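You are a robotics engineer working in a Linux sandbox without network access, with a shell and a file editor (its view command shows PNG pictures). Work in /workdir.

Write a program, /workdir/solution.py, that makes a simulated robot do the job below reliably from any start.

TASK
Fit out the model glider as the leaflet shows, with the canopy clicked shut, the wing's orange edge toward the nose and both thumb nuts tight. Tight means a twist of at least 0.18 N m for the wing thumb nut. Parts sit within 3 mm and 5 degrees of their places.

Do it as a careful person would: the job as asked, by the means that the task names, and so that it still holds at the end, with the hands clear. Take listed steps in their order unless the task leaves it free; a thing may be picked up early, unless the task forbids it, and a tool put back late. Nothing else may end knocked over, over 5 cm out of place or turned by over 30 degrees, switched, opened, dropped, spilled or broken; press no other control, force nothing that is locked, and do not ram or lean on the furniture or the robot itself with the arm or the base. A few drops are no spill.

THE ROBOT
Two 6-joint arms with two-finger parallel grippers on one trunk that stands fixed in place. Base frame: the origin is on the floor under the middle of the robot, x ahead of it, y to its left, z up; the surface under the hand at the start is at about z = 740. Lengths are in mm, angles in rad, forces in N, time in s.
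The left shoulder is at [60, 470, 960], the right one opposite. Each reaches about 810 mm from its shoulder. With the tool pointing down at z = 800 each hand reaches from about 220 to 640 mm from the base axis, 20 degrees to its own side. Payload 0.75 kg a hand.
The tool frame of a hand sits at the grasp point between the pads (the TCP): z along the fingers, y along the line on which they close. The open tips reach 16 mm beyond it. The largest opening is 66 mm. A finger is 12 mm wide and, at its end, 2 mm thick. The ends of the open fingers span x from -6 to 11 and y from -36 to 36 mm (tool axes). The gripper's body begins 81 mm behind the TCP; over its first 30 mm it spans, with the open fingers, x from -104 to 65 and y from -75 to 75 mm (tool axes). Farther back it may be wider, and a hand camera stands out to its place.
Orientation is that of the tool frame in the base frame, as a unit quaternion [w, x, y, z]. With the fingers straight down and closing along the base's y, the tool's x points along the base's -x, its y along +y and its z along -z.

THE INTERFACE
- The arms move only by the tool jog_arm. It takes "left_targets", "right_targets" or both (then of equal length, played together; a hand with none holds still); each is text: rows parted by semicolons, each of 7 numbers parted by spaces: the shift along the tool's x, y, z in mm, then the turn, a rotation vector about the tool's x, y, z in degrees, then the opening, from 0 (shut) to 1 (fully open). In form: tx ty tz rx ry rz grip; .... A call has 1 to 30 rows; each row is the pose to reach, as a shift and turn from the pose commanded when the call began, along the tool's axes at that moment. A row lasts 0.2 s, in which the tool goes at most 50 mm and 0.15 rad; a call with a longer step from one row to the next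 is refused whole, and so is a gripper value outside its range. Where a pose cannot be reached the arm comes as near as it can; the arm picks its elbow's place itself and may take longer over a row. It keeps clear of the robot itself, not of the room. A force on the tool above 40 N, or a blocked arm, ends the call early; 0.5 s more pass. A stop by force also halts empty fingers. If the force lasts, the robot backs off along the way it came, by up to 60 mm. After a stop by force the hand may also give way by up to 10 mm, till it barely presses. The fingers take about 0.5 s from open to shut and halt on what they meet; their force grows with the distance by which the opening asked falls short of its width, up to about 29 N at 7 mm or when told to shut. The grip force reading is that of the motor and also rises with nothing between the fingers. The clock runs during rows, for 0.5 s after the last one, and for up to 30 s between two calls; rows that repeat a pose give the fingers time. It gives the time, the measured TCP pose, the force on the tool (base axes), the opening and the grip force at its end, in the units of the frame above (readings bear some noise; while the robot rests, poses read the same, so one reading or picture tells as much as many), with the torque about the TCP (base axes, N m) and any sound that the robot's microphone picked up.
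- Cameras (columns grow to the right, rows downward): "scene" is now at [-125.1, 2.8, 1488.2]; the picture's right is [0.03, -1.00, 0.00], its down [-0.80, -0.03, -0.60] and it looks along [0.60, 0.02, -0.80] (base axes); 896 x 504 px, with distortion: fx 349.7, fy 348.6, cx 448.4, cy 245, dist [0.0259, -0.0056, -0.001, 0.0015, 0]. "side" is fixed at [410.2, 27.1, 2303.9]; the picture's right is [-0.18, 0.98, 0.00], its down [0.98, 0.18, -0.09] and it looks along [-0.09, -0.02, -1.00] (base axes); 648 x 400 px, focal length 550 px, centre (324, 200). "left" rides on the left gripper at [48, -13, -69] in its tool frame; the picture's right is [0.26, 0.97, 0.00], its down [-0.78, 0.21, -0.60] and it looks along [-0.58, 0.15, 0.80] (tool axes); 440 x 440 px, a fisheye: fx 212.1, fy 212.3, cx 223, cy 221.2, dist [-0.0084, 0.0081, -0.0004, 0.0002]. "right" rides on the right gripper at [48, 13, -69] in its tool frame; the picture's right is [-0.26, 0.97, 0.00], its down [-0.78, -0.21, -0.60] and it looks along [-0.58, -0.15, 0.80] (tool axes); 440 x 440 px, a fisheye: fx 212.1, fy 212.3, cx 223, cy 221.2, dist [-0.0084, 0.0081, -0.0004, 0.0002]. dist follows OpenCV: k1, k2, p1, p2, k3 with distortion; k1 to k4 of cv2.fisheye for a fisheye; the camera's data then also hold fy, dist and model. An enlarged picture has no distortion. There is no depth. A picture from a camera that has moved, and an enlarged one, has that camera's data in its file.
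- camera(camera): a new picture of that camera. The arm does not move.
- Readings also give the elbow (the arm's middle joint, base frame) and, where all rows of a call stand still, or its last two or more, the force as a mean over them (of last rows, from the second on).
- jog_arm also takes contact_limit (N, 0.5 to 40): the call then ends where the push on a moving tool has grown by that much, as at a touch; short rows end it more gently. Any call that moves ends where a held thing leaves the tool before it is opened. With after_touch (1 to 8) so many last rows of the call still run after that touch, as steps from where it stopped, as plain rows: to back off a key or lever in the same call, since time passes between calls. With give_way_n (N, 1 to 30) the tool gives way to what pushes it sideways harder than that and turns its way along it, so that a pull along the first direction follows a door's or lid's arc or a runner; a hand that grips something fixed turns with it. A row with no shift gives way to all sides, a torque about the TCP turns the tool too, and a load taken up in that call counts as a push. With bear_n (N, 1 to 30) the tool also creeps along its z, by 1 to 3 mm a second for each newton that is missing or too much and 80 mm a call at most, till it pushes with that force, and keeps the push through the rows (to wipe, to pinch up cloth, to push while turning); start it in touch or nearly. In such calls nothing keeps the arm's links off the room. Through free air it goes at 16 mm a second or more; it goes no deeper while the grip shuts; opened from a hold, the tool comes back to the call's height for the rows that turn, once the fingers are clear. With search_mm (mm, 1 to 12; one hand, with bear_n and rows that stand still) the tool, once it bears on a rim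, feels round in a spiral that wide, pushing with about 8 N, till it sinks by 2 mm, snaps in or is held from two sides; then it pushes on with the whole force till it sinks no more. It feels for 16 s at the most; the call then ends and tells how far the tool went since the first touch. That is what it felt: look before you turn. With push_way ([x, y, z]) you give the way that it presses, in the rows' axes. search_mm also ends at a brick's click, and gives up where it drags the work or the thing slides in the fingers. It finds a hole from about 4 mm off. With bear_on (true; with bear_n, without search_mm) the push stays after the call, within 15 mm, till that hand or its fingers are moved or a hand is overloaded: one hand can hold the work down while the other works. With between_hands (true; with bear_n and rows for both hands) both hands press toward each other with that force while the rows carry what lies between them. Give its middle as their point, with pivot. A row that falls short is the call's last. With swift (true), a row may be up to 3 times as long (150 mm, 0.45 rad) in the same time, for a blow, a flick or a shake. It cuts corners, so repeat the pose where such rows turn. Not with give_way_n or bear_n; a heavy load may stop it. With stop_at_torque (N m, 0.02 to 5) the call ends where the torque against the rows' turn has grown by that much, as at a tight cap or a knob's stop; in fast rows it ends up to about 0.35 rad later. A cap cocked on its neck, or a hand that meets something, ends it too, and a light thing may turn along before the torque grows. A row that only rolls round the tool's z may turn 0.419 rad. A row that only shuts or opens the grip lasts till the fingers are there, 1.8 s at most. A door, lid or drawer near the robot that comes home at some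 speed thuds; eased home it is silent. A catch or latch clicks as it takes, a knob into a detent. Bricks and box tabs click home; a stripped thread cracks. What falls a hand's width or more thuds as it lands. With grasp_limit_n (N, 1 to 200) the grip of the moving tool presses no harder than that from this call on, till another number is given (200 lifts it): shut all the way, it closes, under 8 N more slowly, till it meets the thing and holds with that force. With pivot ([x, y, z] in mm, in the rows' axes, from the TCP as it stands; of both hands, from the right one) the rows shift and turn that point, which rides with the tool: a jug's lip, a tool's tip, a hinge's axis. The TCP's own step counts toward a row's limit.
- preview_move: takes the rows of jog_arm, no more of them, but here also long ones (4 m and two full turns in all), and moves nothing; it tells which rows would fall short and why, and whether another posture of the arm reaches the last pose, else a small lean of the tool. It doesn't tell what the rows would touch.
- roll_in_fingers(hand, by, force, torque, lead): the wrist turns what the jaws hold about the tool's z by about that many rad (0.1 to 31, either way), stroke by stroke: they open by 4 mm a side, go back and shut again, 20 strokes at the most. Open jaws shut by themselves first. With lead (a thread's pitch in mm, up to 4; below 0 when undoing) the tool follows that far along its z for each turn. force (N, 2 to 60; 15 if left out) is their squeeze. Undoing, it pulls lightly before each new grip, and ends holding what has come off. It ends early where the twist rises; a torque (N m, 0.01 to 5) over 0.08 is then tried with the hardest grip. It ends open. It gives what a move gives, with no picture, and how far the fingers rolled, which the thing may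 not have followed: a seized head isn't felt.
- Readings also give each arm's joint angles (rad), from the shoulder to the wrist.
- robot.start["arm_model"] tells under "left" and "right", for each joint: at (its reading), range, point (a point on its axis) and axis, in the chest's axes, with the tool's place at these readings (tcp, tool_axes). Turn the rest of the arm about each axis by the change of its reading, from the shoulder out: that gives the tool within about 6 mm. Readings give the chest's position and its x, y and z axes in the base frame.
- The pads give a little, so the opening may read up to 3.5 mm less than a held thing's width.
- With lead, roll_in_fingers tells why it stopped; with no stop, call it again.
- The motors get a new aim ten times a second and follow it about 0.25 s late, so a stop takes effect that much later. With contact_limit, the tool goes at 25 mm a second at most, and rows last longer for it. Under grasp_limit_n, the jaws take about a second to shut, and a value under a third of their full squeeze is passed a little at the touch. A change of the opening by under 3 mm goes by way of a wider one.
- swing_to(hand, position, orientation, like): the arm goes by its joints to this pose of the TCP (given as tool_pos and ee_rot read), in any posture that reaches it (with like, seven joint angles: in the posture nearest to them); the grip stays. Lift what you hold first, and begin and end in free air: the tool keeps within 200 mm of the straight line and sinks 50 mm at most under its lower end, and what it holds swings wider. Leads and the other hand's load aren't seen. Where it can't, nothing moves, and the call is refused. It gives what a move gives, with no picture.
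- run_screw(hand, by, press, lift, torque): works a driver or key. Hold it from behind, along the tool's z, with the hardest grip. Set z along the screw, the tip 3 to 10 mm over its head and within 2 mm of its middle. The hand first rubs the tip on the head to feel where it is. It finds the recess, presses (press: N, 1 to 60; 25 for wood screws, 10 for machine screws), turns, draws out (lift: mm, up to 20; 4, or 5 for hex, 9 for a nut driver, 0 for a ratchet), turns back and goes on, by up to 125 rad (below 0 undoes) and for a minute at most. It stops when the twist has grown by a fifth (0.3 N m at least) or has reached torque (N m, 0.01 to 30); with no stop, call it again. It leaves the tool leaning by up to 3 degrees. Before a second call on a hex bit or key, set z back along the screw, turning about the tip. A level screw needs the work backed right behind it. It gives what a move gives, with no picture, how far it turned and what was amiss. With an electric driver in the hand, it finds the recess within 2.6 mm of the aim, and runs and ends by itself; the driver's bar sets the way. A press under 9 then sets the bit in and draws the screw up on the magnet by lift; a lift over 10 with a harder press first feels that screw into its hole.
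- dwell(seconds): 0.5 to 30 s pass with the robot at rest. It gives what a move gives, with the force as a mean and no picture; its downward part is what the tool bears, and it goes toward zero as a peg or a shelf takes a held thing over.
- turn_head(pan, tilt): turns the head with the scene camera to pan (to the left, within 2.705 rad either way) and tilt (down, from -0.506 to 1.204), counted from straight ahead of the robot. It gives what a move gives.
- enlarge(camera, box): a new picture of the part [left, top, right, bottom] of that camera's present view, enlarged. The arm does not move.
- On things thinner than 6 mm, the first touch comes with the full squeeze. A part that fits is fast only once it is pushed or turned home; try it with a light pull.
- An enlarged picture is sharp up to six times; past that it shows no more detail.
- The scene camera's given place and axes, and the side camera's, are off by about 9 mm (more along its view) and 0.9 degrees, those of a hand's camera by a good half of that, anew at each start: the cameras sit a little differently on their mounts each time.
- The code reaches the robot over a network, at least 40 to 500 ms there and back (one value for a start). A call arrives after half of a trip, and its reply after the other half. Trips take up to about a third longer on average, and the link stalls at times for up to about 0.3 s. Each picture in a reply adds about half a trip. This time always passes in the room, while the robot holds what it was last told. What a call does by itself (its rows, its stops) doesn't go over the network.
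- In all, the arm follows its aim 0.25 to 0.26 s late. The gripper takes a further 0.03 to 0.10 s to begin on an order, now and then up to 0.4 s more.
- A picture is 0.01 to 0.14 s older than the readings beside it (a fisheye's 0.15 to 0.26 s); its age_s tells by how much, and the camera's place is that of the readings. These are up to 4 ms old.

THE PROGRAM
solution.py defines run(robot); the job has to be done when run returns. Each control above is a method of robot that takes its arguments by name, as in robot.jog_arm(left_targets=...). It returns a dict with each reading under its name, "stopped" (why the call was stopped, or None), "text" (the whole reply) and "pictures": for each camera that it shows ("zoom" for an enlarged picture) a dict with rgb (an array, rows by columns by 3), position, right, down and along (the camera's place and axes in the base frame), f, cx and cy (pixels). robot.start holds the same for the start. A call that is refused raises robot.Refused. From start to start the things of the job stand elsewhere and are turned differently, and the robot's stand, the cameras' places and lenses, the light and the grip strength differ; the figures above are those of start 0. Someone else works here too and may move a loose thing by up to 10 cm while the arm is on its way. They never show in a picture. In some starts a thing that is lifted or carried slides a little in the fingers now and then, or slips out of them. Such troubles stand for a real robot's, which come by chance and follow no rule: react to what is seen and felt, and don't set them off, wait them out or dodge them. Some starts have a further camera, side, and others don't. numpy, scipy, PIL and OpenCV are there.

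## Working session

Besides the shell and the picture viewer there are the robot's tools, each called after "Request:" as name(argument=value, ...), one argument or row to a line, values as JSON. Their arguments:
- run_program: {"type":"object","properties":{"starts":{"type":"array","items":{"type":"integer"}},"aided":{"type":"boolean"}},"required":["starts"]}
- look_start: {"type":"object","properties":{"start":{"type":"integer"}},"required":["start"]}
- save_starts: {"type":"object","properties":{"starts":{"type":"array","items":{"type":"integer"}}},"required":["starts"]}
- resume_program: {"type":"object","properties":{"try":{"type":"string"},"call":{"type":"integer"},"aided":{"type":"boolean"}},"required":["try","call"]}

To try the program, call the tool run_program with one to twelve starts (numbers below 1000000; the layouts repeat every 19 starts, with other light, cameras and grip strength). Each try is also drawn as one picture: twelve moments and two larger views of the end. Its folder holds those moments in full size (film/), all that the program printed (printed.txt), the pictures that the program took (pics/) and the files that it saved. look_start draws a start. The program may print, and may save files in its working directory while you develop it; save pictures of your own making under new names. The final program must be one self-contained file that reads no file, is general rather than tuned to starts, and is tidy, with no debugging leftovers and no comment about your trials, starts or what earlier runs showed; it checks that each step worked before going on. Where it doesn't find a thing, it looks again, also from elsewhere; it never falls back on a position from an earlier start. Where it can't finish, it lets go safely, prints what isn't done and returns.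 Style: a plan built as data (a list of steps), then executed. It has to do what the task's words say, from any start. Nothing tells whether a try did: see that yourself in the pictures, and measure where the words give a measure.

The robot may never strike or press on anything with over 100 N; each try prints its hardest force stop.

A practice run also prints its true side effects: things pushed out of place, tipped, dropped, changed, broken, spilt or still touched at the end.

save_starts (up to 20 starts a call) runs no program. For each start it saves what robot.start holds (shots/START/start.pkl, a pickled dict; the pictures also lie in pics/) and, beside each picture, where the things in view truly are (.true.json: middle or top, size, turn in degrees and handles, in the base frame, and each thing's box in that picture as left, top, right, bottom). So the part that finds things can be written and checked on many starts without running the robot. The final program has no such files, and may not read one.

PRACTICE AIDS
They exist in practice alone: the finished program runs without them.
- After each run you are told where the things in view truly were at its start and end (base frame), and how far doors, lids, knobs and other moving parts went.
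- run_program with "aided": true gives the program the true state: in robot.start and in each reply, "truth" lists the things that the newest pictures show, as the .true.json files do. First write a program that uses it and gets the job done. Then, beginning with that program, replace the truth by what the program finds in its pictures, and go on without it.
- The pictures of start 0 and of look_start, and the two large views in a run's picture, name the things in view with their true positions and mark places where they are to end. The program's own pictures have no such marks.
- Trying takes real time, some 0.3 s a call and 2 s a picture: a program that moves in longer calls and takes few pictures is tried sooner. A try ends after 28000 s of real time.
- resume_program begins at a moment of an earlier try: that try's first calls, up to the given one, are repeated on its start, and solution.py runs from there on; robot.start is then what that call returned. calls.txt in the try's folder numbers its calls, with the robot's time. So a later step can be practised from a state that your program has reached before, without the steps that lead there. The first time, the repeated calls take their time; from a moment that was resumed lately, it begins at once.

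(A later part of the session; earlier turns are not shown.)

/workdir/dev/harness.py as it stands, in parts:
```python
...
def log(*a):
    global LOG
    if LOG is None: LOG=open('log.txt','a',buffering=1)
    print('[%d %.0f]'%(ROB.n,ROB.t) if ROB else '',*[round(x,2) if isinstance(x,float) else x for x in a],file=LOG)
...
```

Request:
run_program(
  starts=[0,4,6,12,8,9,19,7,1,14,3,11],
)

```text
start 0: the program ran to its end; ended at 304 s after 136 calls; force stops 0; side effects: gl ballast is still touched; picture: runs/013_start0/film.png
truly, at the start (base frame, mm): glider fuselage middle [405.0, -37.0, 801.0], turned -90.0 degrees; nose ballast middle [270.0, 368.0, 764.0], turned -4.0 degrees; model battery middle [305.0, 275.0, 764.0], turned -90.0 degrees; flight logger middle [257.0, 415.0, 752.0], turned -2.0 degrees; glider wing middle [295.0, -45.0, 766.0], turned 0.0 degrees; wingtip sensor middle [537.0, -527.0, 748.0], turned -58.0 degrees; wingtip sensor middle [338.0, -345.0, 770.0], turned 101.0 degrees; tailplane middle [435.0, -315.0, 766.0], turned -90.0 degrees; tail fin middle [470.0, -418.0, 789.0], turned -90.0 degrees; glider nose middle [485.0, 303.0, 786.0], turned 89.0 degrees; canopy middle [372.0, 337.0, 768.0], turned 92.0 degrees; wing thumb nut middle [328.0, -530.0, 747.0], turned -116.0 degrees; wing thumb nut middle [561.0, -388.0, 747.0], turned 29.0 degrees; glider kit board middle [395.0, -45.0, 771.0], turned -90.0 degrees; glider leaflet middle [726.0, -30.0, 873.0], turned -92.0 degrees
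truly, at the end (base frame, mm): glider fuselage middle [406.0, -40.0, 801.0], turned -91.0 degrees; nose ballast middle [404.0, 80.0, 907.0], turned -90.0 degrees; model battery middle [305.0, 275.0, 764.0], turned -90.0 degrees; flight logger middle [257.0, 415.0, 752.0], turned -2.0 degrees; glider wing middle [295.0, -45.0, 766.0], turned 0.0 degrees; wingtip sensor middle [537.0, -527.0, 748.0], turned -58.0 degrees; wingtip sensor middle [338.0, -345.0, 770.0], turned 101.0 degrees; tailplane middle [435.0, -315.0, 766.0], turned -90.0 degrees; tail fin middle [470.0, -418.0, 789.0], turned -90.0 degrees; glider nose middle [485.0, 303.0, 786.0], turned 88.0 degrees; canopy middle [372.0, 337.0, 768.0], turned 92.0 degrees; wing thumb nut middle [328.0, -530.0, 747.0], turned -116.0 degrees; wing thumb nut middle [561.0, -388.0, 747.0], turned 29.0 degrees; glider kit board middle [395.0, -45.0, 771.0], turned -90.0 degrees; glider leaflet middle [726.0, -30.0, 873.0], turned -92.0 degrees; test rod middle [570.0, -710.0, 930.0], turned 95.0 degrees
gave up ballast
File "solution.py", line 2314, in run_steps
    log('GAVE UP',title); print('gave up',title); recover(world)
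                                                  ~~~~~~~^^^^^^^
  File "solution.py", line 2135, in recover
    set_down(world, hand)
    ~~~~~~~~^^^^^^^^^^^^^
  File "solution.py", line 2267, in g
    t=time.process_time(); r=f(*a,**k); dt=time.process_time()-t; m=fmt(r,*a,**k)
                             ~^^^^^^^^
  File "solution.py", line 1802, in set_down
    raise Trouble(f"there is no way to put the {part.name} down")
<run_path>.Trouble: there is no way to put the ballast down

start 4: the program ran to its end; ended at 1288 s after 585 calls; force stops 0; side effects: none; picture: runs/013_start4/film.png
truly, at the start (base frame, mm): glider fuselage middle [405.0, -37.0, 801.0], turned -90.0 degrees; nose ballast middle [293.0, 411.0, 753.0], turned -166.0 degrees; model battery middle [305.0, 275.0, 764.0], turned -90.0 degrees; flight logger middle [305.0, 200.0, 764.0], turned -90.0 degrees; glider wing middle [295.0, -45.0, 766.0], turned 0.0 degrees; wingtip sensor middle [352.0, -515.0, 758.0], turned -91.0 degrees; wingtip sensor middle [563.0, -328.0, 758.0], turned -85.0 degrees; tailplane middle [435.0, -315.0, 766.0], turned -90.0 degrees; tail fin middle [470.0, -418.0, 789.0], turned -90.0 degrees; glider nose middle [485.0, 303.0, 786.0], turned 89.0 degrees; canopy middle [389.0, 393.0, 767.0], turned 31.0 degrees; wing thumb nut middle [541.0, -292.0, 750.0], turned 99.0 degrees; wing thumb nut middle [358.0, -369.0, 759.0], turned -66.0 degrees; glider kit board middle [395.0, -45.0, 771.0], turned -90.0 degrees; glider leaflet middle [723.0, -54.0, 873.0], turned -91.0 degrees
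truly, at the end (base frame, mm): glider fuselage middle [403.0, -39.0, 801.0], turned -87.0 degrees; nose ballast middle [398.0, 85.0, 839.0], turned -87.0 degrees; model battery middle [399.0, 49.0, 839.0], turned -88.0 degrees; flight logger middle [401.0, 11.0, 839.0], turned 93.0 degrees; glider wing middle [295.0, -45.0, 766.0], turned 0.0 degrees; wingtip sensor middle [352.0, -515.0, 758.0], turned -91.0 degrees; wingtip sensor middle [563.0, -328.0, 758.0], turned -85.0 degrees; tailplane middle [435.0, -315.0, 766.0], turned -90.0 degrees; tail fin middle [470.0, -419.0, 789.0], turned -90.0 degrees; glider nose middle [485.0, 302.0, 786.0], turned 87.0 degrees; canopy middle [399.0, 47.0, 843.0], turned 92.0 degrees; wing thumb nut middle [541.0, -292.0, 750.0], turned 100.0 degrees; wing thumb nut middle [358.0, -369.0, 759.0], turned -66.0 degrees; test rod middle [570.0, -710.0, 930.0], turned 95.0 degrees; test rod middle [570.0, -770.0, 930.0], turned 96.0 degrees; test rod middle [570.0, -830.0, 930.0], turned 87.0 degrees
gave up parts

start 6: the program ran to its end; ended at 665 s after 337 calls; force stops 0; side effects: none; picture: runs/013_start6/film.png
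truly, at the start (base frame, mm): glider fuselage middle [405.0, -37.0, 801.0], turned -90.0 degrees; nose ballast middle [425.0, 374.0, 764.0], turned -47.0 degrees; model battery middle [239.0, 304.0, 758.0], turned 27.0 degrees; flight logger middle [296.0, 417.0, 753.0], turned 171.0 degrees; glider wing middle [295.0, -45.0, 766.0], turned 0.0 degrees; wingtip sensor middle [469.0, -261.0, 770.0], turned 168.0 degrees; wingtip sensor middle [491.0, -498.0, 758.0], turned -151.0 degrees; tailplane middle [435.0, -315.0, 766.0], turned -90.0 degrees; tail fin middle [470.0, -418.0, 789.0], turned -90.0 degrees; glider nose middle [485.0, 303.0, 785.0], turned 88.0 degrees; canopy middle [353.0, 410.0, 765.0], turned -77.0 degrees; wing thumb nut middle [314.0, -523.0, 747.0], turned -30.0 degrees; wing thumb nut middle [572.0, -362.0, 747.0], turned -119.0 degrees; glider kit board middle [395.0, -45.0, 771.0], turned -90.0 degrees; glider leaflet middle [723.0, -45.0, 873.0], turned -84.0 degrees
truly, at the end (base frame, mm): glider fuselage middle [405.0, -37.0, 801.0], turned -90.0 degrees; nose ballast middle [405.0, 88.0, 839.0], turned -90.0 degrees; model battery middle [405.0, 51.0, 839.0], turned 90.0 degrees; flight logger middle [405.0, 13.0, 839.0], turned -90.0 degrees; glider wing middle [295.0, -45.0, 766.0], turned 0.0 degrees; wingtip sensor middle [469.0, -261.0, 770.0], turned 168.0 degrees; wingtip sensor middle [491.0, -498.0, 758.0], turned -151.0 degrees; tailplane middle [435.0, -315.0, 766.0], turned -90.0 degrees; tail fin middle [470.0, -418.0, 789.0], turned -90.0 degrees; glider nose middle [485.0, 303.0, 785.0], turned 88.0 degrees; canopy middle [405.0, 49.0, 843.0], turned -90.0 degrees; wing thumb nut middle [314.0, -523.0, 747.0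], turned -30.0 degrees; wing thumb nut middle [572.0, -362.0, 747.0], turned -119.0 degrees; test rod middle [570.0, -710.0, 930.0], turned 95.0 degrees; test rod middle [570.0, -770.0, 930.0], turned 96.0 degrees; test rod middle [570.0, -830.0, 930.0], turned 87.0 degrees

start 12: the program ran to its end; ended at 1913 s after 992 calls; force stops 0; side effects: none; picture: runs/013_start12/film.png
truly, at the start (base frame, mm): glider fuselage middle [355.0, -87.0, 801.0], turned -90.0 degrees; nose ballast middle [328.0, 377.0, 752.0], turned 135.0 degrees; model battery middle [193.0, 249.0, 758.0], turned 4.0 degrees; flight logger middle [255.0, 150.0, 764.0], turned -90.0 degrees; glider wing middle [245.0, -95.0, 766.0], turned 0.0 degrees; wingtip sensor middle [401.0, -301.0, 770.0], turned 159.0 degrees; wingtip sensor middle [437.0, -265.0, 770.0], turned -64.0 degrees; tailplane middle [385.0, -365.0, 766.0], turned -90.0 degrees; tail fin middle [420.0, -468.0, 789.0], turned -90.0 degrees; glider nose middle [435.0, 253.0, 786.0], turned 88.0 degrees; canopy middle [340.0, 225.0, 768.0], turned -90.0 degrees; wing thumb nut middle [244.0, -555.0, 747.0], turned -134.0 degrees; wing thumb nut middle [291.0, -557.0, 747.0], turned 101.0 degrees; glider kit board middle [345.0, -95.0, 771.0], turned -90.0 degrees; glider leaflet middle [681.0, -96.0, 873.0], turned -96.0 degrees; folded blue t-shirt middle [742.0, -449.0, 779.0], turned 91.0 degrees
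truly, at the end (base frame, mm): glider fuselage middle [351.0, -88.0, 801.0], turned -86.0 degrees; nose ballast middle [342.0, 36.0, 839.0], turned 94.0 degrees; model battery middle [192.0, 249.0, 758.0], turned 3.0 degrees; flight logger middle [348.0, -38.0, 839.0], turned 94.0 degrees; glider wing middle [245.0, -95.0, 766.0], turned 0.0 degrees; wingtip sensor middle [401.0, -301.0, 770.0], turned 159.0 degrees; wingtip sensor middle [437.0, -265.0, 770.0], turned -64.0 degrees; tailplane middle [385.0, -365.0, 766.0], turned -90.0 degrees; tail fin middle [420.0, -468.0, 789.0], turned -90.0 degrees; glider nose middle [435.0, 253.0, 786.0], turned 88.0 degrees; canopy middle [345.0, -2.0, 843.0], turned -85.0 degrees; wing thumb nut middle [244.0, -555.0, 747.0], turned -134.0 degrees; wing thumb nut middle [291.0, -557.0, 747.0], turned 101.0 degrees; test rod middle [520.0, -760.0, 930.0], turned 95.0 degrees; test rod middle [520.0, -820.0, 930.0], turned 96.0 degrees
gave up battery

start 8: the program ran to its end; ended at 294 s after 184 calls; force stops 0; side effects: none; picture: runs/013_start8/film.png
truly, at the start (base frame, mm): glider fuselage middle [405.0, 13.0, 801.0], turned -90.0 degrees; nose ballast middle [264.0, 341.0, 764.0], turned 175.0 degrees; model battery middle [262.0, 422.0, 764.0], turned 100.0 degrees; flight logger middle [365.0, 359.0, 764.0], turned -100.0 degrees; glider wing middle [295.0, 5.0, 766.0], turned 0.0 degrees; wingtip sensor middle [319.0, -444.0, 758.0], turned -121.0 degrees; wingtip sensor middle [433.0, -391.0, 770.0], turned 149.0 degrees; tailplane middle [435.0, -265.0, 766.0], turned -90.0 degrees; tail fin middle [470.0, -368.0, 789.0], turned -90.0 degrees; glider nose middle [485.0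, 353.0, 786.0], turned 89.0 degrees; canopy middle [391.0, 477.0, 756.0], turned -14.0 degrees; wing thumb nut middle [296.0, -281.0, 759.0], turned 169.0 degrees; wing thumb nut middle [405.0, -486.0, 747.0], turned 118.0 degrees; glider kit board middle [395.0, 5.0, 771.0], turned -90.0 degrees
truly, at the end (base frame, mm): glider fuselage middle [410.0, 9.0, 801.0], turned -91.0 degrees; nose ballast middle [265.0, 341.0, 764.0], turned 175.0 degrees; model battery middle [263.0, 422.0, 764.0], turned 100.0 degrees; flight logger middle [366.0, 359.0, 764.0], turned -100.0 degrees; glider wing middle [296.0, 5.0, 766.0], turned 0.0 degrees; wingtip sensor middle [319.0, -444.0, 758.0], turned -121.0 degrees; wingtip sensor middle [434.0, -391.0, 770.0], turned 149.0 degrees; tailplane middle [407.0, -152.0, 831.0], turned -91.0 degrees; tail fin middle [407.0, -155.0, 872.0], turned -91.0 degrees; glider nose middle [413.0, 199.0, 809.0], turned 176.0 degrees; canopy middle [411.0, 96.0, 843.0], turned -91.0 degrees; wing thumb nut middle [297.0, -281.0, 759.0], turned 169.0 degrees; wing thumb nut middle [405.0, -486.0, 747.0], turned 118.0 degrees; test rod middle [570.0, -660.0, 930.0], turned 95.0 degrees; test rod middle [570.0, -720.0, 930.0], turned 96.0 degrees; test rod middle [570.0, -780.0, 930.0], turned 87.0 degrees

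start 9: the program ran to its end; ended at 351 s after 209 calls; force stops 0; side effects: none; picture: runs/013_start9/film.png
truly, at the start (base frame, mm): glider fuselage middle [505.0, 63.0, 801.0], turned -90.0 degrees; nose ballast middle [414.0, 514.0, 752.0], turned 165.0 degrees; model battery middle [467.0, 408.0, 764.0], turned 61.0 degrees; flight logger middle [371.0, 390.0, 764.0], turned 107.0 degrees; glider wing middle [395.0, 55.0, 766.0], turned 0.0 degrees; wingtip sensor middle [418.0, -219.0, 770.0], turned 58.0 degrees; wingtip sensor middle [388.0, -173.0, 770.0], turned 120.0 degrees; tailplane middle [535.0, -215.0, 766.0], turned -90.0 degrees; tail fin middle [570.0, -318.0, 789.0], turned -90.0 degrees; glider nose middle [585.0, 403.0, 786.0], turned 89.0 degrees; canopy middle [506.0, 518.0, 764.0], turned -130.0 degrees; wing thumb nut middle [527.0, -357.0, 759.0], turned -164.0 degrees; wing thumb nut middle [359.0, -418.0, 747.0], turned -114.0 degrees; glider kit board middle [495.0, 55.0, 771.0], turned -90.0 degrees
truly, at the end (base frame, mm): glider fuselage middle [509.0, 57.0, 801.0], turned -88.0 degrees; nose ballast middle [414.0, 514.0, 752.0], turned 165.0 degrees; model battery middle [469.0, 407.0, 764.0], turned 61.0 degrees; flight logger middle [373.0, 389.0, 764.0], turned 107.0 degrees; glider wing middle [396.0, 54.0, 766.0], turned 0.0 degrees; wingtip sensor middle [419.0, -220.0, 770.0], turned 58.0 degrees; wingtip sensor middle [389.0, -174.0, 770.0], turned 120.0 degrees; tailplane middle [515.0, -104.0, 831.0], turned -88.0 degrees; tail fin middle [515.0, -108.0, 872.0], turned -87.0 degrees; glider nose middle [502.0, 246.0, 809.0], turned -178.0 degrees; canopy middle [506.0, 143.0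, 843.0], turned 92.0 degrees; wing thumb nut middle [528.0, -358.0, 759.0], turned -164.0 degrees; wing thumb nut middle [359.0, -418.0, 747.0], turned -114.0 degrees; test rod middle [670.0, -610.0, 930.0], turned 95.0 degrees; test rod middle [670.0, -670.0, 930.0], turned 96.0 degrees; test rod middle [670.0, -730.0, 930.0], turned 87.0 degrees

start 19: the program ran to its end; ended at 539 s after 244 calls; force stops 0; side effects: none; picture: runs/013_start19/film.png
truly, at the start (base frame, mm): glider fuselage middle [405.0, -37.0, 801.0], turned -90.0 degrees; nose ballast middle [270.0, 368.0, 764.0], turned -4.0 degrees; model battery middle [305.0, 275.0, 764.0], turned -90.0 degrees; flight logger middle [257.0, 415.0, 752.0], turned -2.0 degrees; glider wing middle [295.0, -45.0, 766.0], turned 0.0 degrees; wingtip sensor middle [537.0, -527.0, 748.0], turned -58.0 degrees; wingtip sensor middle [338.0, -345.0, 770.0], turned 101.0 degrees; tailplane middle [435.0, -315.0, 766.0], turned -90.0 degrees; tail fin middle [470.0, -418.0, 789.0], turned -90.0 degrees; glider nose middle [485.0, 303.0, 786.0], turned 89.0 degrees; canopy middle [372.0, 337.0, 768.0], turned 92.0 degrees; wing thumb nut middle [328.0, -530.0, 747.0], turned -116.0 degrees; wing thumb nut middle [561.0, -388.0, 747.0], turned 29.0 degrees; glider kit board middle [395.0, -45.0, 771.0], turned -90.0 degrees; glider leaflet middle [726.0, -30.0, 873.0], turned -92.0 degrees
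truly, at the end (base frame, mm): glider fuselage middle [403.0, -42.0, 801.0], turned -90.0 degrees; nose ballast middle [270.0, 368.0, 764.0], turned -4.0 degrees; model battery middle [305.0, 275.0, 764.0], turned -90.0 degrees; flight logger middle [257.0, 415.0, 752.0], turned -2.0 degrees; glider wing middle [295.0, -45.0, 766.0], turned 0.0 degrees; wingtip sensor middle [537.0, -527.0, 748.0], turned -58.0 degrees; wingtip sensor middle [338.0, -345.0, 770.0], turned 101.0 degrees; tailplane middle [435.0, -315.0, 766.0], turned -90.0 degrees; tail fin middle [470.0, -418.0, 789.0], turned -90.0 degrees; glider nose middle [485.0, 303.0, 786.0], turned 87.0 degrees; canopy middle [372.0, 337.0, 768.0], turned 92.0 degrees; wing thumb nut middle [373.0, -54.0, 843.0], turned -60.0 degrees; wing thumb nut middle [433.0, -55.0, 849.0], turned 94.0 degrees; test rod middle [570.0, -710.0, 930.0], turned 95.0 degrees; test rod middle [570.0, -770.0, 930.0], turned 96.0 degrees; test rod middle [570.0, -830.0, 930.0], turned 87.0 degrees
.scenery(view, *([body] if isinstance(body, Part) else []))).support()
                             ~~~~~~~~~~~~^^^^^^^^^^^^^^^^^^^^^^^^^^^^^^^^^^^^^^^^^^^^^^^^^^^
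  File "solution.py", line 1191, in scenery
    return [self.table] + self.standing(*more) + view.masks + list(more)
                                                 ^^^^^^^^^^
AttributeError: 'NoneType' object has no attribute 'masks'

.scenery(view, *([body] if isinstance(body, Part) else []))).support()
                             ~~~~~~~~~~~~^^^^^^^^^^^^^^^^^^^^^^^^^^^^^^^^^^^^^^^^^^^^^^^^^^^
  File "solution.py", line 1191, in scenery
    return [self.table] + self.standing(*more) + view.masks + list(more)
                                                 ^^^^^^^^^^
AttributeError: 'NoneType' object has no attribute 'masks'

.scenery(view, *([body] if isinstance(body, Part) else []))).support()
                             ~~~~~~~~~~~~^^^^^^^^^^^^^^^^^^^^^^^^^^^^^^^^^^^^^^^^^^^^^^^^^^^
  File "solution.py", line 1191, in scenery
    return [self.table] + self.standing(*more) + view.masks + list(more)
                                                 ^^^^^^^^^^
AttributeError: 'NoneType' object has no attribute 'masks'

gave up wing

start 7: the program ran to its end; ended at 1018 s after 586 calls; force stops 0; side effects: none; picture: runs/013_start7/film.png
truly, at the start (base frame, mm): glider fuselage middle [405.0, -87.0, 801.0], turned -90.0 degrees; nose ballast middle [420.0, 330.0, 764.0], turned -144.0 degrees; model battery middle [286.0, 365.0, 753.0], turned -19.0 degrees; flight logger middle [478.0, 306.0, 764.0], turned 83.0 degrees; glider wing middle [295.0, -95.0, 766.0], turned 0.0 degrees; wingtip sensor middle [552.0, -417.0, 758.0], turned -43.0 degrees; wingtip sensor middle [463.0, -300.0, 770.0], turned -19.0 degrees; tailplane middle [435.0, -365.0, 766.0], turned -90.0 degrees; tail fin middle [470.0, -468.0, 789.0], turned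 -90.0 degrees; glider nose middle [485.0, 253.0, 785.0], turned 88.0 degrees; canopy middle [350.0, 331.0, 768.0], turned -81.0 degrees; wing thumb nut middle [507.0, -548.0, 747.0], turned -88.0 degrees; wing thumb nut middle [425.0, -496.0, 759.0], turned 113.0 degrees; glider kit board middle [395.0, -95.0, 771.0], turned -90.0 degrees
truly, at the end (base frame, mm): glider fuselage middle [366.0, -45.0, 801.0], turned -147.0 degrees; nose ballast middle [420.0, 331.0, 764.0], turned -144.0 degrees; model battery middle [286.0, 365.0, 753.0], turned -19.0 degrees; flight logger middle [478.0, 307.0, 764.0], turned 83.0 degrees; glider wing middle [237.0, -85.0, 751.0], turned -2.0 degrees; wingtip sensor middle [552.0, -417.0, 758.0], turned -43.0 degrees; wingtip sensor middle [463.0, -299.0, 770.0], turned -19.0 degrees; tailplane middle [435.0, -364.0, 766.0], turned -90.0 degrees; tail fin middle [470.0, -467.0, 789.0], turned -90.0 degrees; glider nose middle [485.0, 254.0, 785.0], turned 73.0 degrees; canopy middle [350.0, 332.0, 768.0], turned -81.0 degrees; wing thumb nut middle [371.0, -78.0, 843.0], turned -155.0 degrees; wing thumb nut middle [339.0, -27.0, 843.0], turned 48.0 degrees; test rod middle [570.0, -760.0, 930.0], turned 95.0 degrees; test rod middle [570.0, -820.0, 930.0], turned 96.0 degrees
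.scenery(view, *([body] if isinstance(body, Part) else []))).support()
                             ~~~~~~~~~~~~^^^^^^^^^^^^^^^^^^^^^^^^^^^^^^^^^^^^^^^^^^^^^^^^^^^
  File "solution.py", line 1191, in scenery
    return [self.table] + self.standing(*more) + view.masks + list(more)
                                                 ^^^^^^^^^^
AttributeError: 'NoneType' object has no attribute 'masks'

.scenery(view, *([body] if isinstance(body, Part) else []))).support()
                             ~~~~~~~~~~~~^^^^^^^^^^^^^^^^^^^^^^^^^^^^^^^^^^^^^^^^^^^^^^^^^^^
  File "solution.py", line 1191, in scenery
    return [self.table] + self.standing(*more) + view.masks + list(more)
                                                 ^^^^^^^^^^
AttributeError: 'NoneType' object has no attribute 'masks'

.scenery(view, *([body] if isinstance(body, Part) else []))).support()
                             ~~~~~~~~~~~~^^^^^^^^^^^^^^^^^^^^^^^^^^^^^^^^^^^^^^^^^^^^^^^^^^^
  File "solution.py", line 1191, in scenery
    return [self.table] + self.standing(*more) + view.masks + list(more)
                                                 ^^^^^^^^^^
AttributeError: 'NoneType' object has no attribute 'masks'

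gave up wing

start 1: the program ran to its end; ended at 1030 s after 504 calls; force stops 0; side effects: none; picture: runs/013_start1/film.png
truly, at the start (base frame, mm): glider fuselage middle [505.0, -87.0, 801.0], turned -90.0 degrees; nose ballast middle [658.0, 332.0, 753.0], turned -57.0 degrees; model battery middle [363.0, 319.0, 764.0], turned -3.0 degrees; flight logger middle [491.0, 239.0, 764.0], turned 102.0 degrees; glider wing middle [395.0, -95.0, 766.0], turned 0.0 degrees; wingtip sensor middle [378.0, -323.0, 770.0], turned -61.0 degrees; wingtip sensor middle [597.0, -292.0, 770.0], turned -89.0 degrees; tailplane middle [535.0, -365.0, 766.0], turned -90.0 degrees; tail fin middle [570.0, -468.0, 789.0], turned -90.0 degrees; glider nose middle [585.0, 253.0, 786.0], turned 89.0 degrees; canopy middle [517.0, 369.0, 764.0], turned 77.0 degrees; wing thumb nut middle [653.0, -359.0, 747.0], turned -157.0 degrees; wing thumb nut middle [342.0, -378.0, 747.0], turned 54.0 degrees; glider kit board middle [495.0, -95.0, 771.0], turned -90.0 degrees
truly, at the end (base frame, mm): glider fuselage middle [506.0, -90.0, 801.0], turned -91.0 degrees; nose ballast middle [658.0, 332.0, 753.0], turned -57.0 degrees; model battery middle [364.0, 319.0, 764.0], turned -3.0 degrees; flight logger middle [492.0, 239.0, 764.0], turned 101.0 degrees; glider wing middle [396.0, -95.0, 766.0], turned 0.0 degrees; wingtip sensor middle [688.0, -97.0, 748.0], turned 138.0 degrees; wingtip sensor middle [660.0, -102.0, 748.0], turned -165.0 degrees; tailplane middle [535.0, -365.0, 766.0], turned -90.0 degrees; tail fin middle [570.0, -468.0, 789.0], turned -90.0 degrees; glider nose middle [586.0, 253.0, 786.0], turned 82.0 degrees; canopy middle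 [518.0, 369.0, 764.0], turned 78.0 degrees; wing thumb nut middle [653.0, -359.0, 747.0], turned -157.0 degrees; wing thumb nut middle [536.0, -103.0, 845.0], turned 108.0 degrees
.scenery(view, *([body] if isinstance(body, Part) else []))).support()
                             ~~~~~~~~~~~~^^^^^^^^^^^^^^^^^^^^^^^^^^^^^^^^^^^^^^^^^^^^^^^^^^^
  File "solution.py", line 1191, in scenery
    return [self.table] + self.standing(*more) + view.masks + list(more)
                                                 ^^^^^^^^^^
AttributeError: 'NoneType' object has no attribute 'masks'

.scenery(view, *([body] if isinstance(body, Part) else []))).support()
                             ~~~~~~~~~~~~^^^^^^^^^^^^^^^^^^^^^^^^^^^^^^^^^^^^^^^^^^^^^^^^^^^
  File "solution.py", line 1191, in scenery
    return [self.table] + self.standing(*more) + view.masks + list(more)
                                                 ^^^^^^^^^^
AttributeError: 'NoneType' object has no attribute 'masks'

.scenery(view, *([body] if isinstance(body, Part) else []))).support()
                             ~~~~~~~~~~~~^^^^^^^^^^^^^^^^^^^^^^^^^^^^^^^^^^^^^^^^^^^^^^^^^^^
  File "solution.py", line 1191, in scenery
    return [self.table] + self.standing(*more) + view.masks + list(more)
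                                                 ^^^^^^^^^^
AttributeError: 'NoneType' object has no attribute 'masks'

gave up wing
gave up sensor

start 14: the program ran to its end; ended at 457 s after 260 calls; force stops 0; side effects: none; picture: runs/013_start14/film.png
truly, at the start (base frame, mm): glider fuselage middle [505.0, 13.0, 801.0], turned -90.0 degrees; nose ballast middle [363.0, 419.0, 764.0], turned -176.0 degrees; model battery middle [477.0, 349.0, 764.0], turned -175.0 degrees; flight logger middle [531.0, 323.0, 764.0], turned -92.0 degrees; glider wing middle [395.0, 5.0, 766.0], turned 0.0 degrees; wingtip sensor middle [665.0, -266.0, 758.0], turned 169.0 degrees; wingtip sensor middle [421.0, -462.0, 758.0], turned 77.0 degrees; tailplane middle [535.0, -265.0, 766.0], turned -90.0 degrees; tail fin middle [570.0, -368.0, 789.0], turned -90.0 degrees; glider nose middle [585.0, 353.0, 785.0], turned 89.0 degrees; canopy middle [554.0, 458.0, 765.0], turned -139.0 degrees; wing thumb nut middle [617.0, -387.0, 759.0], turned 112.0 degrees; wing thumb nut middle [348.0, -382.0, 750.0], turned 120.0 degrees; glider kit board middle [495.0, 5.0, 771.0], turned -90.0 degrees
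truly, at the end (base frame, mm): glider fuselage middle [506.0, 12.0, 801.0], turned -90.0 degrees; nose ballast middle [363.0, 419.0, 764.0], turned -176.0 degrees; model battery middle [477.0, 349.0, 764.0], turned -175.0 degrees; flight logger middle [531.0, 323.0, 764.0], turned -93.0 degrees; glider wing middle [395.0, 5.0, 766.0], turned 0.0 degrees; wingtip sensor middle [665.0, -266.0, 758.0], turned 169.0 degrees; wingtip sensor middle [421.0, -462.0, 758.0], turned 77.0 degrees; tailplane middle [535.0, -265.0, 766.0], turned -90.0 degrees; tail fin middle [570.0, -368.0, 789.0], turned -90.0 degrees; glider nose middle [585.0, 353.0, 785.0], turned 5.0 degrees; canopy middle [554.0, 458.0, 765.0], turned -139.0 degrees; wing thumb nut middle [617.0, -387.0, 759.0], turned 112.0 degrees; wing thumb nut middle [536.0, -1.0, 846.0], turned 120.0 degrees; test rod middle [670.0, -660.0, 930.0], turned 95.0 degrees; test rod middle [670.0, -720.0, 930.0], turned 96.0 degrees
.scenery(view, *([body] if isinstance(body, Part) else []))).support()
                             ~~~~~~~~~~~~^^^^^^^^^^^^^^^^^^^^^^^^^^^^^^^^^^^^^^^^^^^^^^^^^^^
  File "solution.py", line 1191, in scenery
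    return [self.table] + self.standing(*more) + view.masks + list(more)
                                                 ^^^^^^^^^^
AttributeError: 'NoneType' object has no attribute 'masks'

.scenery(view, *([body] if isinstance(body, Part) else []))).support()
                             ~~~~~~~~~~~~^^^^^^^^^^^^^^^^^^^^^^^^^^^^^^^^^^^^^^^^^^^^^^^^^^^
  File "solution.py", line 1191, in scenery
    return [self.table] + self.standing(*more) + view.masks + list(more)
                                                 ^^^^^^^^^^
AttributeError: 'NoneType' object has no attribute 'masks'

.scenery(view, *([body] if isinstance(body, Part) else []))).support()
                             ~~~~~~~~~~~~^^^^^^^^^^^^^^^^^^^^^^^^^^^^^^^^^^^^^^^^^^^^^^^^^^^
  File "solution.py", line 1191, in scenery
    return [self.table] + self.standing(*more) + view.masks + list(more)
                                                 ^^^^^^^^^^
AttributeError: 'NoneType' object has no attribute 'masks'

gave up wing

start 3: the program ran to its end; ended at 1426 s after 624 calls; force stops 0; side effects: none; picture: runs/013_start3/film.png
truly, at the start (base frame, mm): glider fuselage middle [455.0, -87.0, 801.0], turned -90.0 degrees; nose ballast middle [447.0, 376.0, 752.0], turned 65.0 degrees; model battery middle [477.0, 289.0, 764.0], turned -156.0 degrees; flight logger middle [355.0, 150.0, 764.0], turned -90.0 degrees; glider wing middle [345.0, -95.0, 766.0], turned 0.0 degrees; wingtip sensor middle [397.0, -419.0, 770.0], turned -170.0 degrees; wingtip sensor middle [407.0, -514.0, 770.0], turned 143.0 degrees; tailplane middle [485.0, -365.0, 766.0], turned -90.0 degrees; tail fin middle [520.0, -468.0, 789.0], turned -90.0 degrees; glider nose middle [535.0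, 253.0, 786.0], turned 89.0 degrees; canopy middle [354.0, 305.0, 768.0], turned -23.0 degrees; wing thumb nut middle [450.0, -591.0, 747.0], turned 40.0 degrees; wing thumb nut middle [290.0, -289.0, 747.0], turned -9.0 degrees; glider kit board middle [445.0, -95.0, 771.0], turned -90.0 degrees
truly, at the end (base frame, mm): glider fuselage middle [455.0, -87.0, 801.0], turned -90.0 degrees; nose ballast middle [447.0, 376.0, 752.0], turned 65.0 degrees; model battery middle [477.0, 289.0, 764.0], turned -156.0 degrees; flight logger middle [355.0, 150.0, 764.0], turned -90.0 degrees; glider wing middle [345.0, -95.0, 766.0], turned 0.0 degrees; wingtip sensor middle [638.0, -88.0, 748.0], turned 137.0 degrees; wingtip sensor middle [407.0, -514.0, 770.0], turned 143.0 degrees; tailplane middle [485.0, -365.0, 766.0], turned -90.0 degrees; tail fin middle [520.0, -468.0, 789.0], turned -90.0 degrees; glider nose middle [535.0, 253.0, 786.0], turned 88.0 degrees; canopy middle [354.0, 305.0, 768.0], turned -23.0 degrees; wing thumb nut middle [450.0, -591.0, 747.0], turned 40.0 degrees; wing thumb nut middle [290.0, -289.0, 747.0], turned -9.0 degrees; test rod middle [620.0, -760.0, 930.0], turned 95.0 degrees
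.scenery(view, *([body] if isinstance(body, Part) else []))).support()
                             ~~~~~~~~~~~~^^^^^^^^^^^^^^^^^^^^^^^^^^^^^^^^^^^^^^^^^^^^^^^^^^^
  File "solution.py", line 1191, in scenery
    return [self.table] + self.standing(*more) + view.masks + list(more)
                                                 ^^^^^^^^^^
AttributeError: 'NoneType' object has no attribute 'masks'

.scenery(view, *([body] if isinstance(body, Part) else []))).support()
                             ~~~~~~~~~~~~^^^^^^^^^^^^^^^^^^^^^^^^^^^^^^^^^^^^^^^^^^^^^^^^^^^
  File "solution.py", line 1191, in scenery
    return [self.table] + self.standing(*more) + view.masks + list(more)
                                                 ^^^^^^^^^^
AttributeError: 'NoneType' object has no attribute 'masks'

.scenery(view, *([body] if isinstance(body, Part) else []))).support()
                             ~~~~~~~~~~~~^^^^^^^^^^^^^^^^^^^^^^^^^^^^^^^^^^^^^^^^^^^^^^^^^^^
  File "solution.py", line 1191, in scenery
    return [self.table] + self.standing(*more) + view.masks + list(more)
                                                 ^^^^^^^^^^
AttributeError: 'NoneType' object has no attribute 'masks'

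gave up wing
gave up sensor
gave up sensor

start 11: the program ran to its end; ended at 806 s after 419 calls; force stops 0; side effects: none; picture: runs/013_start11/film.png
truly, at the start (base frame, mm): glider fuselage middle [405.0, -87.0, 801.0], turned -90.0 degrees; nose ballast middle [382.0, 381.0, 752.0], turned -98.0 degrees; model battery middle [413.0, 247.0, 764.0], turned -122.0 degrees; flight logger middle [333.0, 362.0, 752.0], turned 160.0 degrees; glider wing middle [295.0, -95.0, 766.0], turned 0.0 degrees; wingtip sensor middle [334.0, -573.0, 748.0], turned 7.0 degrees; wingtip sensor middle [509.0, -438.0, 770.0], turned 178.0 degrees; tailplane middle [435.0, -365.0, 766.0], turned -90.0 degrees; tail fin middle [470.0, -468.0, 789.0], turned -90.0 degrees; glider nose middle [485.0, 253.0, 786.0], turned 88.0 degrees; canopy middle [293.0, 295.0, 768.0], turned -174.0 degrees; wing thumb nut middle [486.0, -242.0, 759.0], turned 167.0 degrees; wing thumb nut middle [411.0, -542.0, 747.0], turned 74.0 degrees; glider kit board middle [395.0, -95.0, 771.0], turned -90.0 degrees; glider leaflet middle [704.0, -86.0, 873.0], turned -90.0 degrees
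truly, at the end (base frame, mm): glider fuselage middle [407.0, -87.0, 801.0], turned -90.0 degrees; nose ballast middle [382.0, 381.0, 752.0], turned -98.0 degrees; model battery middle [413.0, 247.0, 764.0], turned -122.0 degrees; flight logger middle [333.0, 362.0, 752.0], turned 160.0 degrees; glider wing middle [295.0, -95.0, 766.0], turned 0.0 degrees; wingtip sensor middle [334.0, -573.0, 748.0], turned 7.0 degrees; wingtip sensor middle [597.0, -153.0, 748.0], turned -172.0 degrees; tailplane middle [435.0, -365.0, 766.0], turned -90.0 degrees; tail fin middle [470.0, -468.0, 789.0], turned -90.0 degrees; glider nose middle [485.0, 253.0, 786.0], turned 75.0 degrees; canopy middle [293.0, 295.0, 768.0], turned -174.0 degrees; wing thumb nut middle [486.0, -242.0, 759.0], turned 167.0 degrees; wing thumb nut middle [411.0, -542.0, 747.0], turned 74.0 degrees; test rod middle [570.0, -760.0, 930.0], turned 95.0 degrees; test rod middle [570.0, -820.0, 930.0], turned 96.0 degrees
.scenery(view, *([body] if isinstance(body, Part) else []))).support()
                             ~~~~~~~~~~~~^^^^^^^^^^^^^^^^^^^^^^^^^^^^^^^^^^^^^^^^^^^^^^^^^^^
  File "solution.py", line 1191, in scenery
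    return [self.table] + self.standing(*more) + view.masks + list(more)
                                                 ^^^^^^^^^^
AttributeError: 'NoneType' object has no attribute 'masks'

.scenery(view, *([body] if isinstance(body, Part) else []))).support()
                             ~~~~~~~~~~~~^^^^^^^^^^^^^^^^^^^^^^^^^^^^^^^^^^^^^^^^^^^^^^^^^^^
  File "solution.py", line 1191, in scenery
    return [self.table] + self.standing(*more) + view.masks + list(more)
                                                 ^^^^^^^^^^
AttributeError: 'NoneType' object has no attribute 'masks'

.scenery(view, *([body] if isinstance(body, Part) else []))).support()
                             ~~~~~~~~~~~~^^^^^^^^^^^^^^^^^^^^^^^^^^^^^^^^^^^^^^^^^^^^^^^^^^^
  File "solution.py", line 1191, in scenery
    return [self.table] + self.standing(*more) + view.masks + list(more)
                                                 ^^^^^^^^^^
AttributeError: 'NoneType' object has no attribute 'masks'

gave up wing
gave up sensor
gave up sensor
```

```bash
cd /workdir; for k in 0 4 6 12 8 9 19 7 1 14 3 11; do echo "== $k $(tail -1 runs/013_start$k/log.txt)"; done; cat > dev/lg.sh <<'E'
#!/bin/bash
grep -v -E "TEXT stop" /workdir/runs/$1/log.txt | sed -E 's/ +/ /g; s/; the commanded pose is now the measured one/; CMD=M/; s/jog_arm stopped in //; s/ \(the readings are from after the stop\)//; s/np.float64//g'
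E
dev/lg.sh 013_start0 | grep -v -E "creep" | cut -c1-170 | head -90
```

```text
== 0 [136 304] wall 835.94 591.13 159.81
== 4 [585 1288] wall 2984.44 2332.3 506.87
== 6 [337 665] wall 1703.76 1227.89 336.84
== 12 [992 1913] wall 4520.34 3443.23 941.92
== 8 [184 294] wall 784.52 737.21 33.5
== 9 [209 351] wall 1000.61 938.45 37.79
== 19 [244 539] wall 1225.93 1159.46 38.86
== 7 [586 1018] wall 2457.1 2383.02 55.79
== 1 [504 1030] wall 2336.27 2127.89 173.64
== 14 [260 457] wall 1041.26 977.93 38.14
== 3 [624 1426] wall 3296.56 2417.18 761.26
== 11 [419 806] wall 1996.71 1655.7 279.13
[0 0] ===== kit 0
[5 9] see l d [-6.6 -24.7 3.1 -3.3 1.2 4] fus [-0.4 -3.1 0.1] sup 0.57
[5 9] see l d [-1.3 1.2 0.4 0 -0.1 0] fus [-0.3 -2.4 0.1] sup 0.53
[10 18] see r d [-6.8 -20.1 1.3 2.2 1.1 3.3] fus [-0.3 -1.7 -0.1] sup 0.67
[10 18] see r d [-4.6 2.1 1.3 0.1 0.2 0.1] fus [-0.3 -1.3 0] sup None
[10 18] ===== parts 0
[13 25] see l d [1 2.1 -1 0.3 0.2 0] fus [-0.4 -1.4 0] sup 0.59
[14 25] recognise canopy [-23.1 357 0] 0.7 [-23.5 381.8 16.3] up[-.00 .00 1.00]
[15 25] recognise battery [-90.8 326.2 0] 0.81 [-90.6 319.1 12.1] up[.00 .00 1.00]
[16 25] recognise logger [-142.6 478.5 -12] 0.71 [-138.8 459.6 0.8] up[-1.00 .01 .09]
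[17 25] recognise nut [289.7 143 -12] 0.0 [270.2 159.7 2.5] up[.69 .01 -.72]
[18 25] recognise ballast [-155.5 162.4 -12] 0.12 [-136.4 176 12] up[.00 -.00 1.00]
[18 25] recognise ballast [-106.2 150.9 0] 0.22 [-108 174.1 12] up[-.00 .00 1.00]
[18 25] recognise ballast [-90.8 55.6 0] 0.0 [-107.2 83 13] up[1.00 -.00 .00]
[18 25] recognise sensor [-155.5 162.4 -12] 0.19 [-145.5 173.1 -3.5] up[-.00 1.00 -.00]
[18 25] recognise sensor [-106.2 150.9 0] 0.26 [-92.1 134.3 8.5] up[.00 1.00 .00]
[18 25] recognise sensor [-90.8 55.6 0] 0.14 [-77.1 47.2 8.5] up[.00 1.00 .00]
[20 44] see l d [-1.5 0.1 -0.5 0.1 0.2 0] fus [-0.4 -1.5 0] sup 0.57
[21 44] recognise nut [307.2 13.1 -12] 0.28 [275 13 3] up[.76 -.01 -.65]
[22 44] recognise nut [284.6 -138.9 -12] 0.28 [252.7 -127.2 0.9] up[1.00 .00 -.00]
[22 44] recognise nut [313.7 -148.6 -12] 0.36 [280.1 -132.3 0.9] up[.98 .00 .18]
[22 44] recognise ballast [307.2 22.8 -12] 0.39 [286.7 40.2 1.2] up[.03 -.13 .99]
[23 44] recognise ballast [313.7 -294.1 -12] 0.24 [272.5 -250.8 0] up[.00 -.00 1.00]
[23 44] recognise ballast [313.7 -265 -12] 0.26 [271.2 -251 1] up[1.00 -.00 -.00]
[23 44] recognise sensor [307.2 22.8 -12] 0.29 [286.7 12.4 -1.1] up[.01 .93 -.37]
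[23 44] recognise sensor [313.7 -294.1 -12] 0.1 [280.8 -250.9 -3.5] up[-.00 1.00 .00]
[23 44] recognise sensor [313.7 -265 -12] 0.16 [285 -243.8 -3.5] up[-.00 1.00 -.00]
[25 63] see l d [0 0.7 0.1 0 0 -0.1] fus [-0.4 -1.4 0] sup None
[26 63] recognise nut [273.2 -6.6 -12] 0.43 [267.1 1.5 -1.3] up[.72 -.04 .69]
[27 63] recognise ballast [153.8 138.6 -12] 0.35 [136.9 169.6 11.6] up[-1.00 -.01 -.05]
[27 63] recognise ballast [153.8 109.6 -12] 0.18 [136.4 120.3 12] up[-.00 .00 1.00]
[28 63] recognise ballast [153.8 80.5 -12] 0.19 [136.4 95.3 12] up[-.00 .00 1.00]
[28 63] recognise sensor [153.8 138.6 -12] 0.1 [152.1 144.9 -3.5] up[.00 1.00 -.00]
[28 63] recognise sensor [153.8 109.6 -12] 0.11 [152.1 118.5 -3.5] up[-.00 1.00 -.00]
[28 63] recognise sensor [153.8 80.5 -12] 0.05 [144.6 77.1 3] up[.00 1.00 -.00]
[30 78] see l d [0.2 -0.2 -0.5 0 0.1 0] fus [-0.4 -1.4 0] sup None
[31 78] recognise ballast [150.3 150 -12] 0.05 [121.3 192.9 13] up[1.00 .00 .00]
[31 78] recognise ballast [150.3 121 -12] 0.24 [117.8 171.6 12] up[-.00 .00 1.00]
[32 78] recognise ballast [343.8 527.3 -12] 0.08 [323.9 520.6 1] up[1.00 -.00 -.00]
[32 78] recognise sensor [150.3 150 -12] 0.17 [146.4 181.3 2.5] up[-.00 1.00 -.00]
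[32 78] recognise sensor [150.3 121 -12] 0.09 [152.3 142 1.1] up[-.13 .92 .37]
[32 78] recognise sensor [343.8 527.3 -12] 0.0 [356.7 530.2 -3.5] up[-.00 1.00 .00]
[34 88] see l d [-0.4 0.2 -0.6 0 0.2 0] fus [-0.4 -1.4 0] sup None
[35 88] recognise nut [357 125.7 -12] 0.23 [335 130.5 2.6] up[.72 .02 -.69]
[36 88] recognise ballast [357 551.9 -12] 0.13 [315.8 546.7 0] up[.00 .00 1.00]
[36 88] recognise ballast [357 519.6 -12] 0.0 [349.3 531 0] up[.00 .00 1.00]
[37 88] recognise ballast [357 435.6 -12] 0.0 [363.7 415.5 0] up[.00 .00 1.00]
[37 88] recognise sensor [357 551.9 -12] 0.0 [342.1 549.9 0.4] up[.96 -.05 .28]
[37 88] recognise sensor [357 519.6 -12] 0.0 [351.7 523.9 -3.5] up[-.00 1.00 -.00]
[37 88] recognise sensor [357 435.6 -12] 0.0 [346.4 447.2 0.4] up[.96 .01 .28]
[39 101] see l d [-0.3 0.1 0 0 0.1 0] fus [-0.2 -1.4 0] sup 0.61
[40 101] recognise nut [286.6 88.9 -12] 0.24 [273.8 88.8 2.1] up[.68 -.02 -.73]
[41 101] recognise nut [345 11 -12] 0.42 [319.3 11.6 -0.1] up[.75 .01 .66]
[41 101] recognise ballast [315.8 46.7 -12] 0.34 [271.7 53.2 1] up[1.00 -.00 .00]
[42 101] recognise ballast [309.3 -157.7 -12] 0.28 [274 -149.9 0] up[-.00 .00 1.00]
[43 101] recognise ballast [302.8 -294 -12] 0.22 [265.4 -251.3 0] up[-.00 .00 1.00]
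[43 101] recognise sensor [315.8 46.7 -12] 0.2 [311.7 31.4 -1.2] up[.92 -.04 -.39]
[43 101] recognise sensor [309.3 -157.7 -12] 0.24 [298 -143.5 1.9] up[.93 .05 .35]
[43 101] recognise sensor [302.8 -294 -12] 0.17 [281.2 -247.5 -1] up[.03 .94 -.33]
[46 120] see r d [0.5 -0.5 -0.9 0.1 0 0.1] fus [-0.1 -1.1 0] sup None
[47 120] recognise ballast [325 -341 -12] 0.13 [283.9 -346.5 0] up[-.00 -.00 1.00]
[48 120] recognise ballast [325 -298.8 -12] 0.2 [281.7 -277.8 1] up[1.00 .00 .00]
[48 120] recognise ballast [331.5 -272.8 -12] 0.31 [334.6 -252.8 0.6] up[-1.00 -.05 .07]
[48 120] recognise sensor [325 -341 -12] 0.0 [303.8 -349.7 -3.5] up[.00 1.00 -.00]
[48 120] recognise sensor [325 -298.8 -12] 0.0 [295.4 -282 1.2] up[.95 -.02 .30]
[48 120] recognise sensor [328.3 -272.8 -12] 0.0 [298.8 -270.9 -1.1] up[.92 -.05 -.39]
[50 129] see r d [0.2 0.4 0.8 0 0.1 0] fus [-0.2 -0.6 -0.1] sup None
[51 129] recognise ballast [326.3 -287.4 -12] 0.2 [286.1 -288.4 0] up[-.00 .00 1.00]
[52 129] recognise ballast [70.9 -555.7 -12] 0.0 [53.2 -516 0] up[.00 -.00 1.00]
[52 129] recognise ballast [90.3 -575.1 -12] 0.0 [67.2 -544.1 0] up[.00 -.00 1.00]
[52 129] recognise sensor [326.3 -287.4 -12] 0.0 [313.1 -268.7 -0.2] up[.96 -.09 -.25]
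[52 129] recognise sensor [70.9 -555.7 -12] -0.0 [79.1 -529.8 -1.6] up[.03 .94 .34]
[52 129] recognise sensor [90.3 -575.1 -12] 0.0 [58.8 -536.1 -3.5] up[-.00 1.00 .00]
[54 140] see r d [0.3 -0.1 0.6 -0.1 0.1 0] fus [-0.2 -0.6 -0.1] sup None
[55 140] recognise ballast [337.5 -291 -12] 0.19 [286.9 -290.1 0] up[.00 -.00 1.00]
[55 140] recognise ballast [337.5 -320.2 -12] 0.15 [286.4 -317 0] up[-.00 -.00 1.00]
[56 140] recognise ballast [337.5 -388.1 -12] 0.14 [283.3 -378.9 0] up[.00 .00 1.00]
[56 140] recognise sensor [337.5 -291 -12] 0.0 [356 -292 -3.5] up[-.00 1.00 -.00]
[56 140] recognise sensor [337.5 -323.4 -12] -0.0 [289.2 -325.6 0.7] up[.95 .00 .32]
[56 140] recognise sensor [337.5 -388.1 -12] 0.0 [296.6 -405.8 1] up[.95 .04 .32]
[58 150] see r d [-0.1 0.3 -0.3 0 0 0] fus [-0.2 -0.6 -0.1] sup None
[59 150] recognise ballast [324.7 -407 -12] 0.0 [333.4 -413.9 1] up[1.00 -.00 .00]
[59 150] recognise ballast [318.3 -381 -12] 0.19 [280.5 -389.7 1] up[1.00 .00 .00]
[59 150] recognise ballast [331.2 -432.9 -12] 0.0 [328.8 -450.4 0] up[.00 -.00 1.00]
[59 150] recognise sensor [324.7 -407 -12] 0.0 [291.7 -418.5 -1.2] up[.92 .10 -.38]
[59 150] recognise sensor [318.3 -381 -12] 0.06 [284.3 -390 -3.5] up[-.00 1.00 -.00]
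[59 150] recognise sensor [331.2 -432.9 -12] 0.06 [314.1 -442.4 -0.4] up[.93 .02 -.36]
[61 163] see r d [1.3 -0.9 0 0 -0.2 0] fus [-0.1 -0.3 0] sup 0.7
[62 163] recognise ballast [322.3 -280.7 -12] 0.23 [268.4 -259.2 0] up[.00 -.00 1.00]
[63 163] recognise ballast [306.1 111.8 -12] 0.23 [309.4 93 0] up[.00 -.00 1.00]
```

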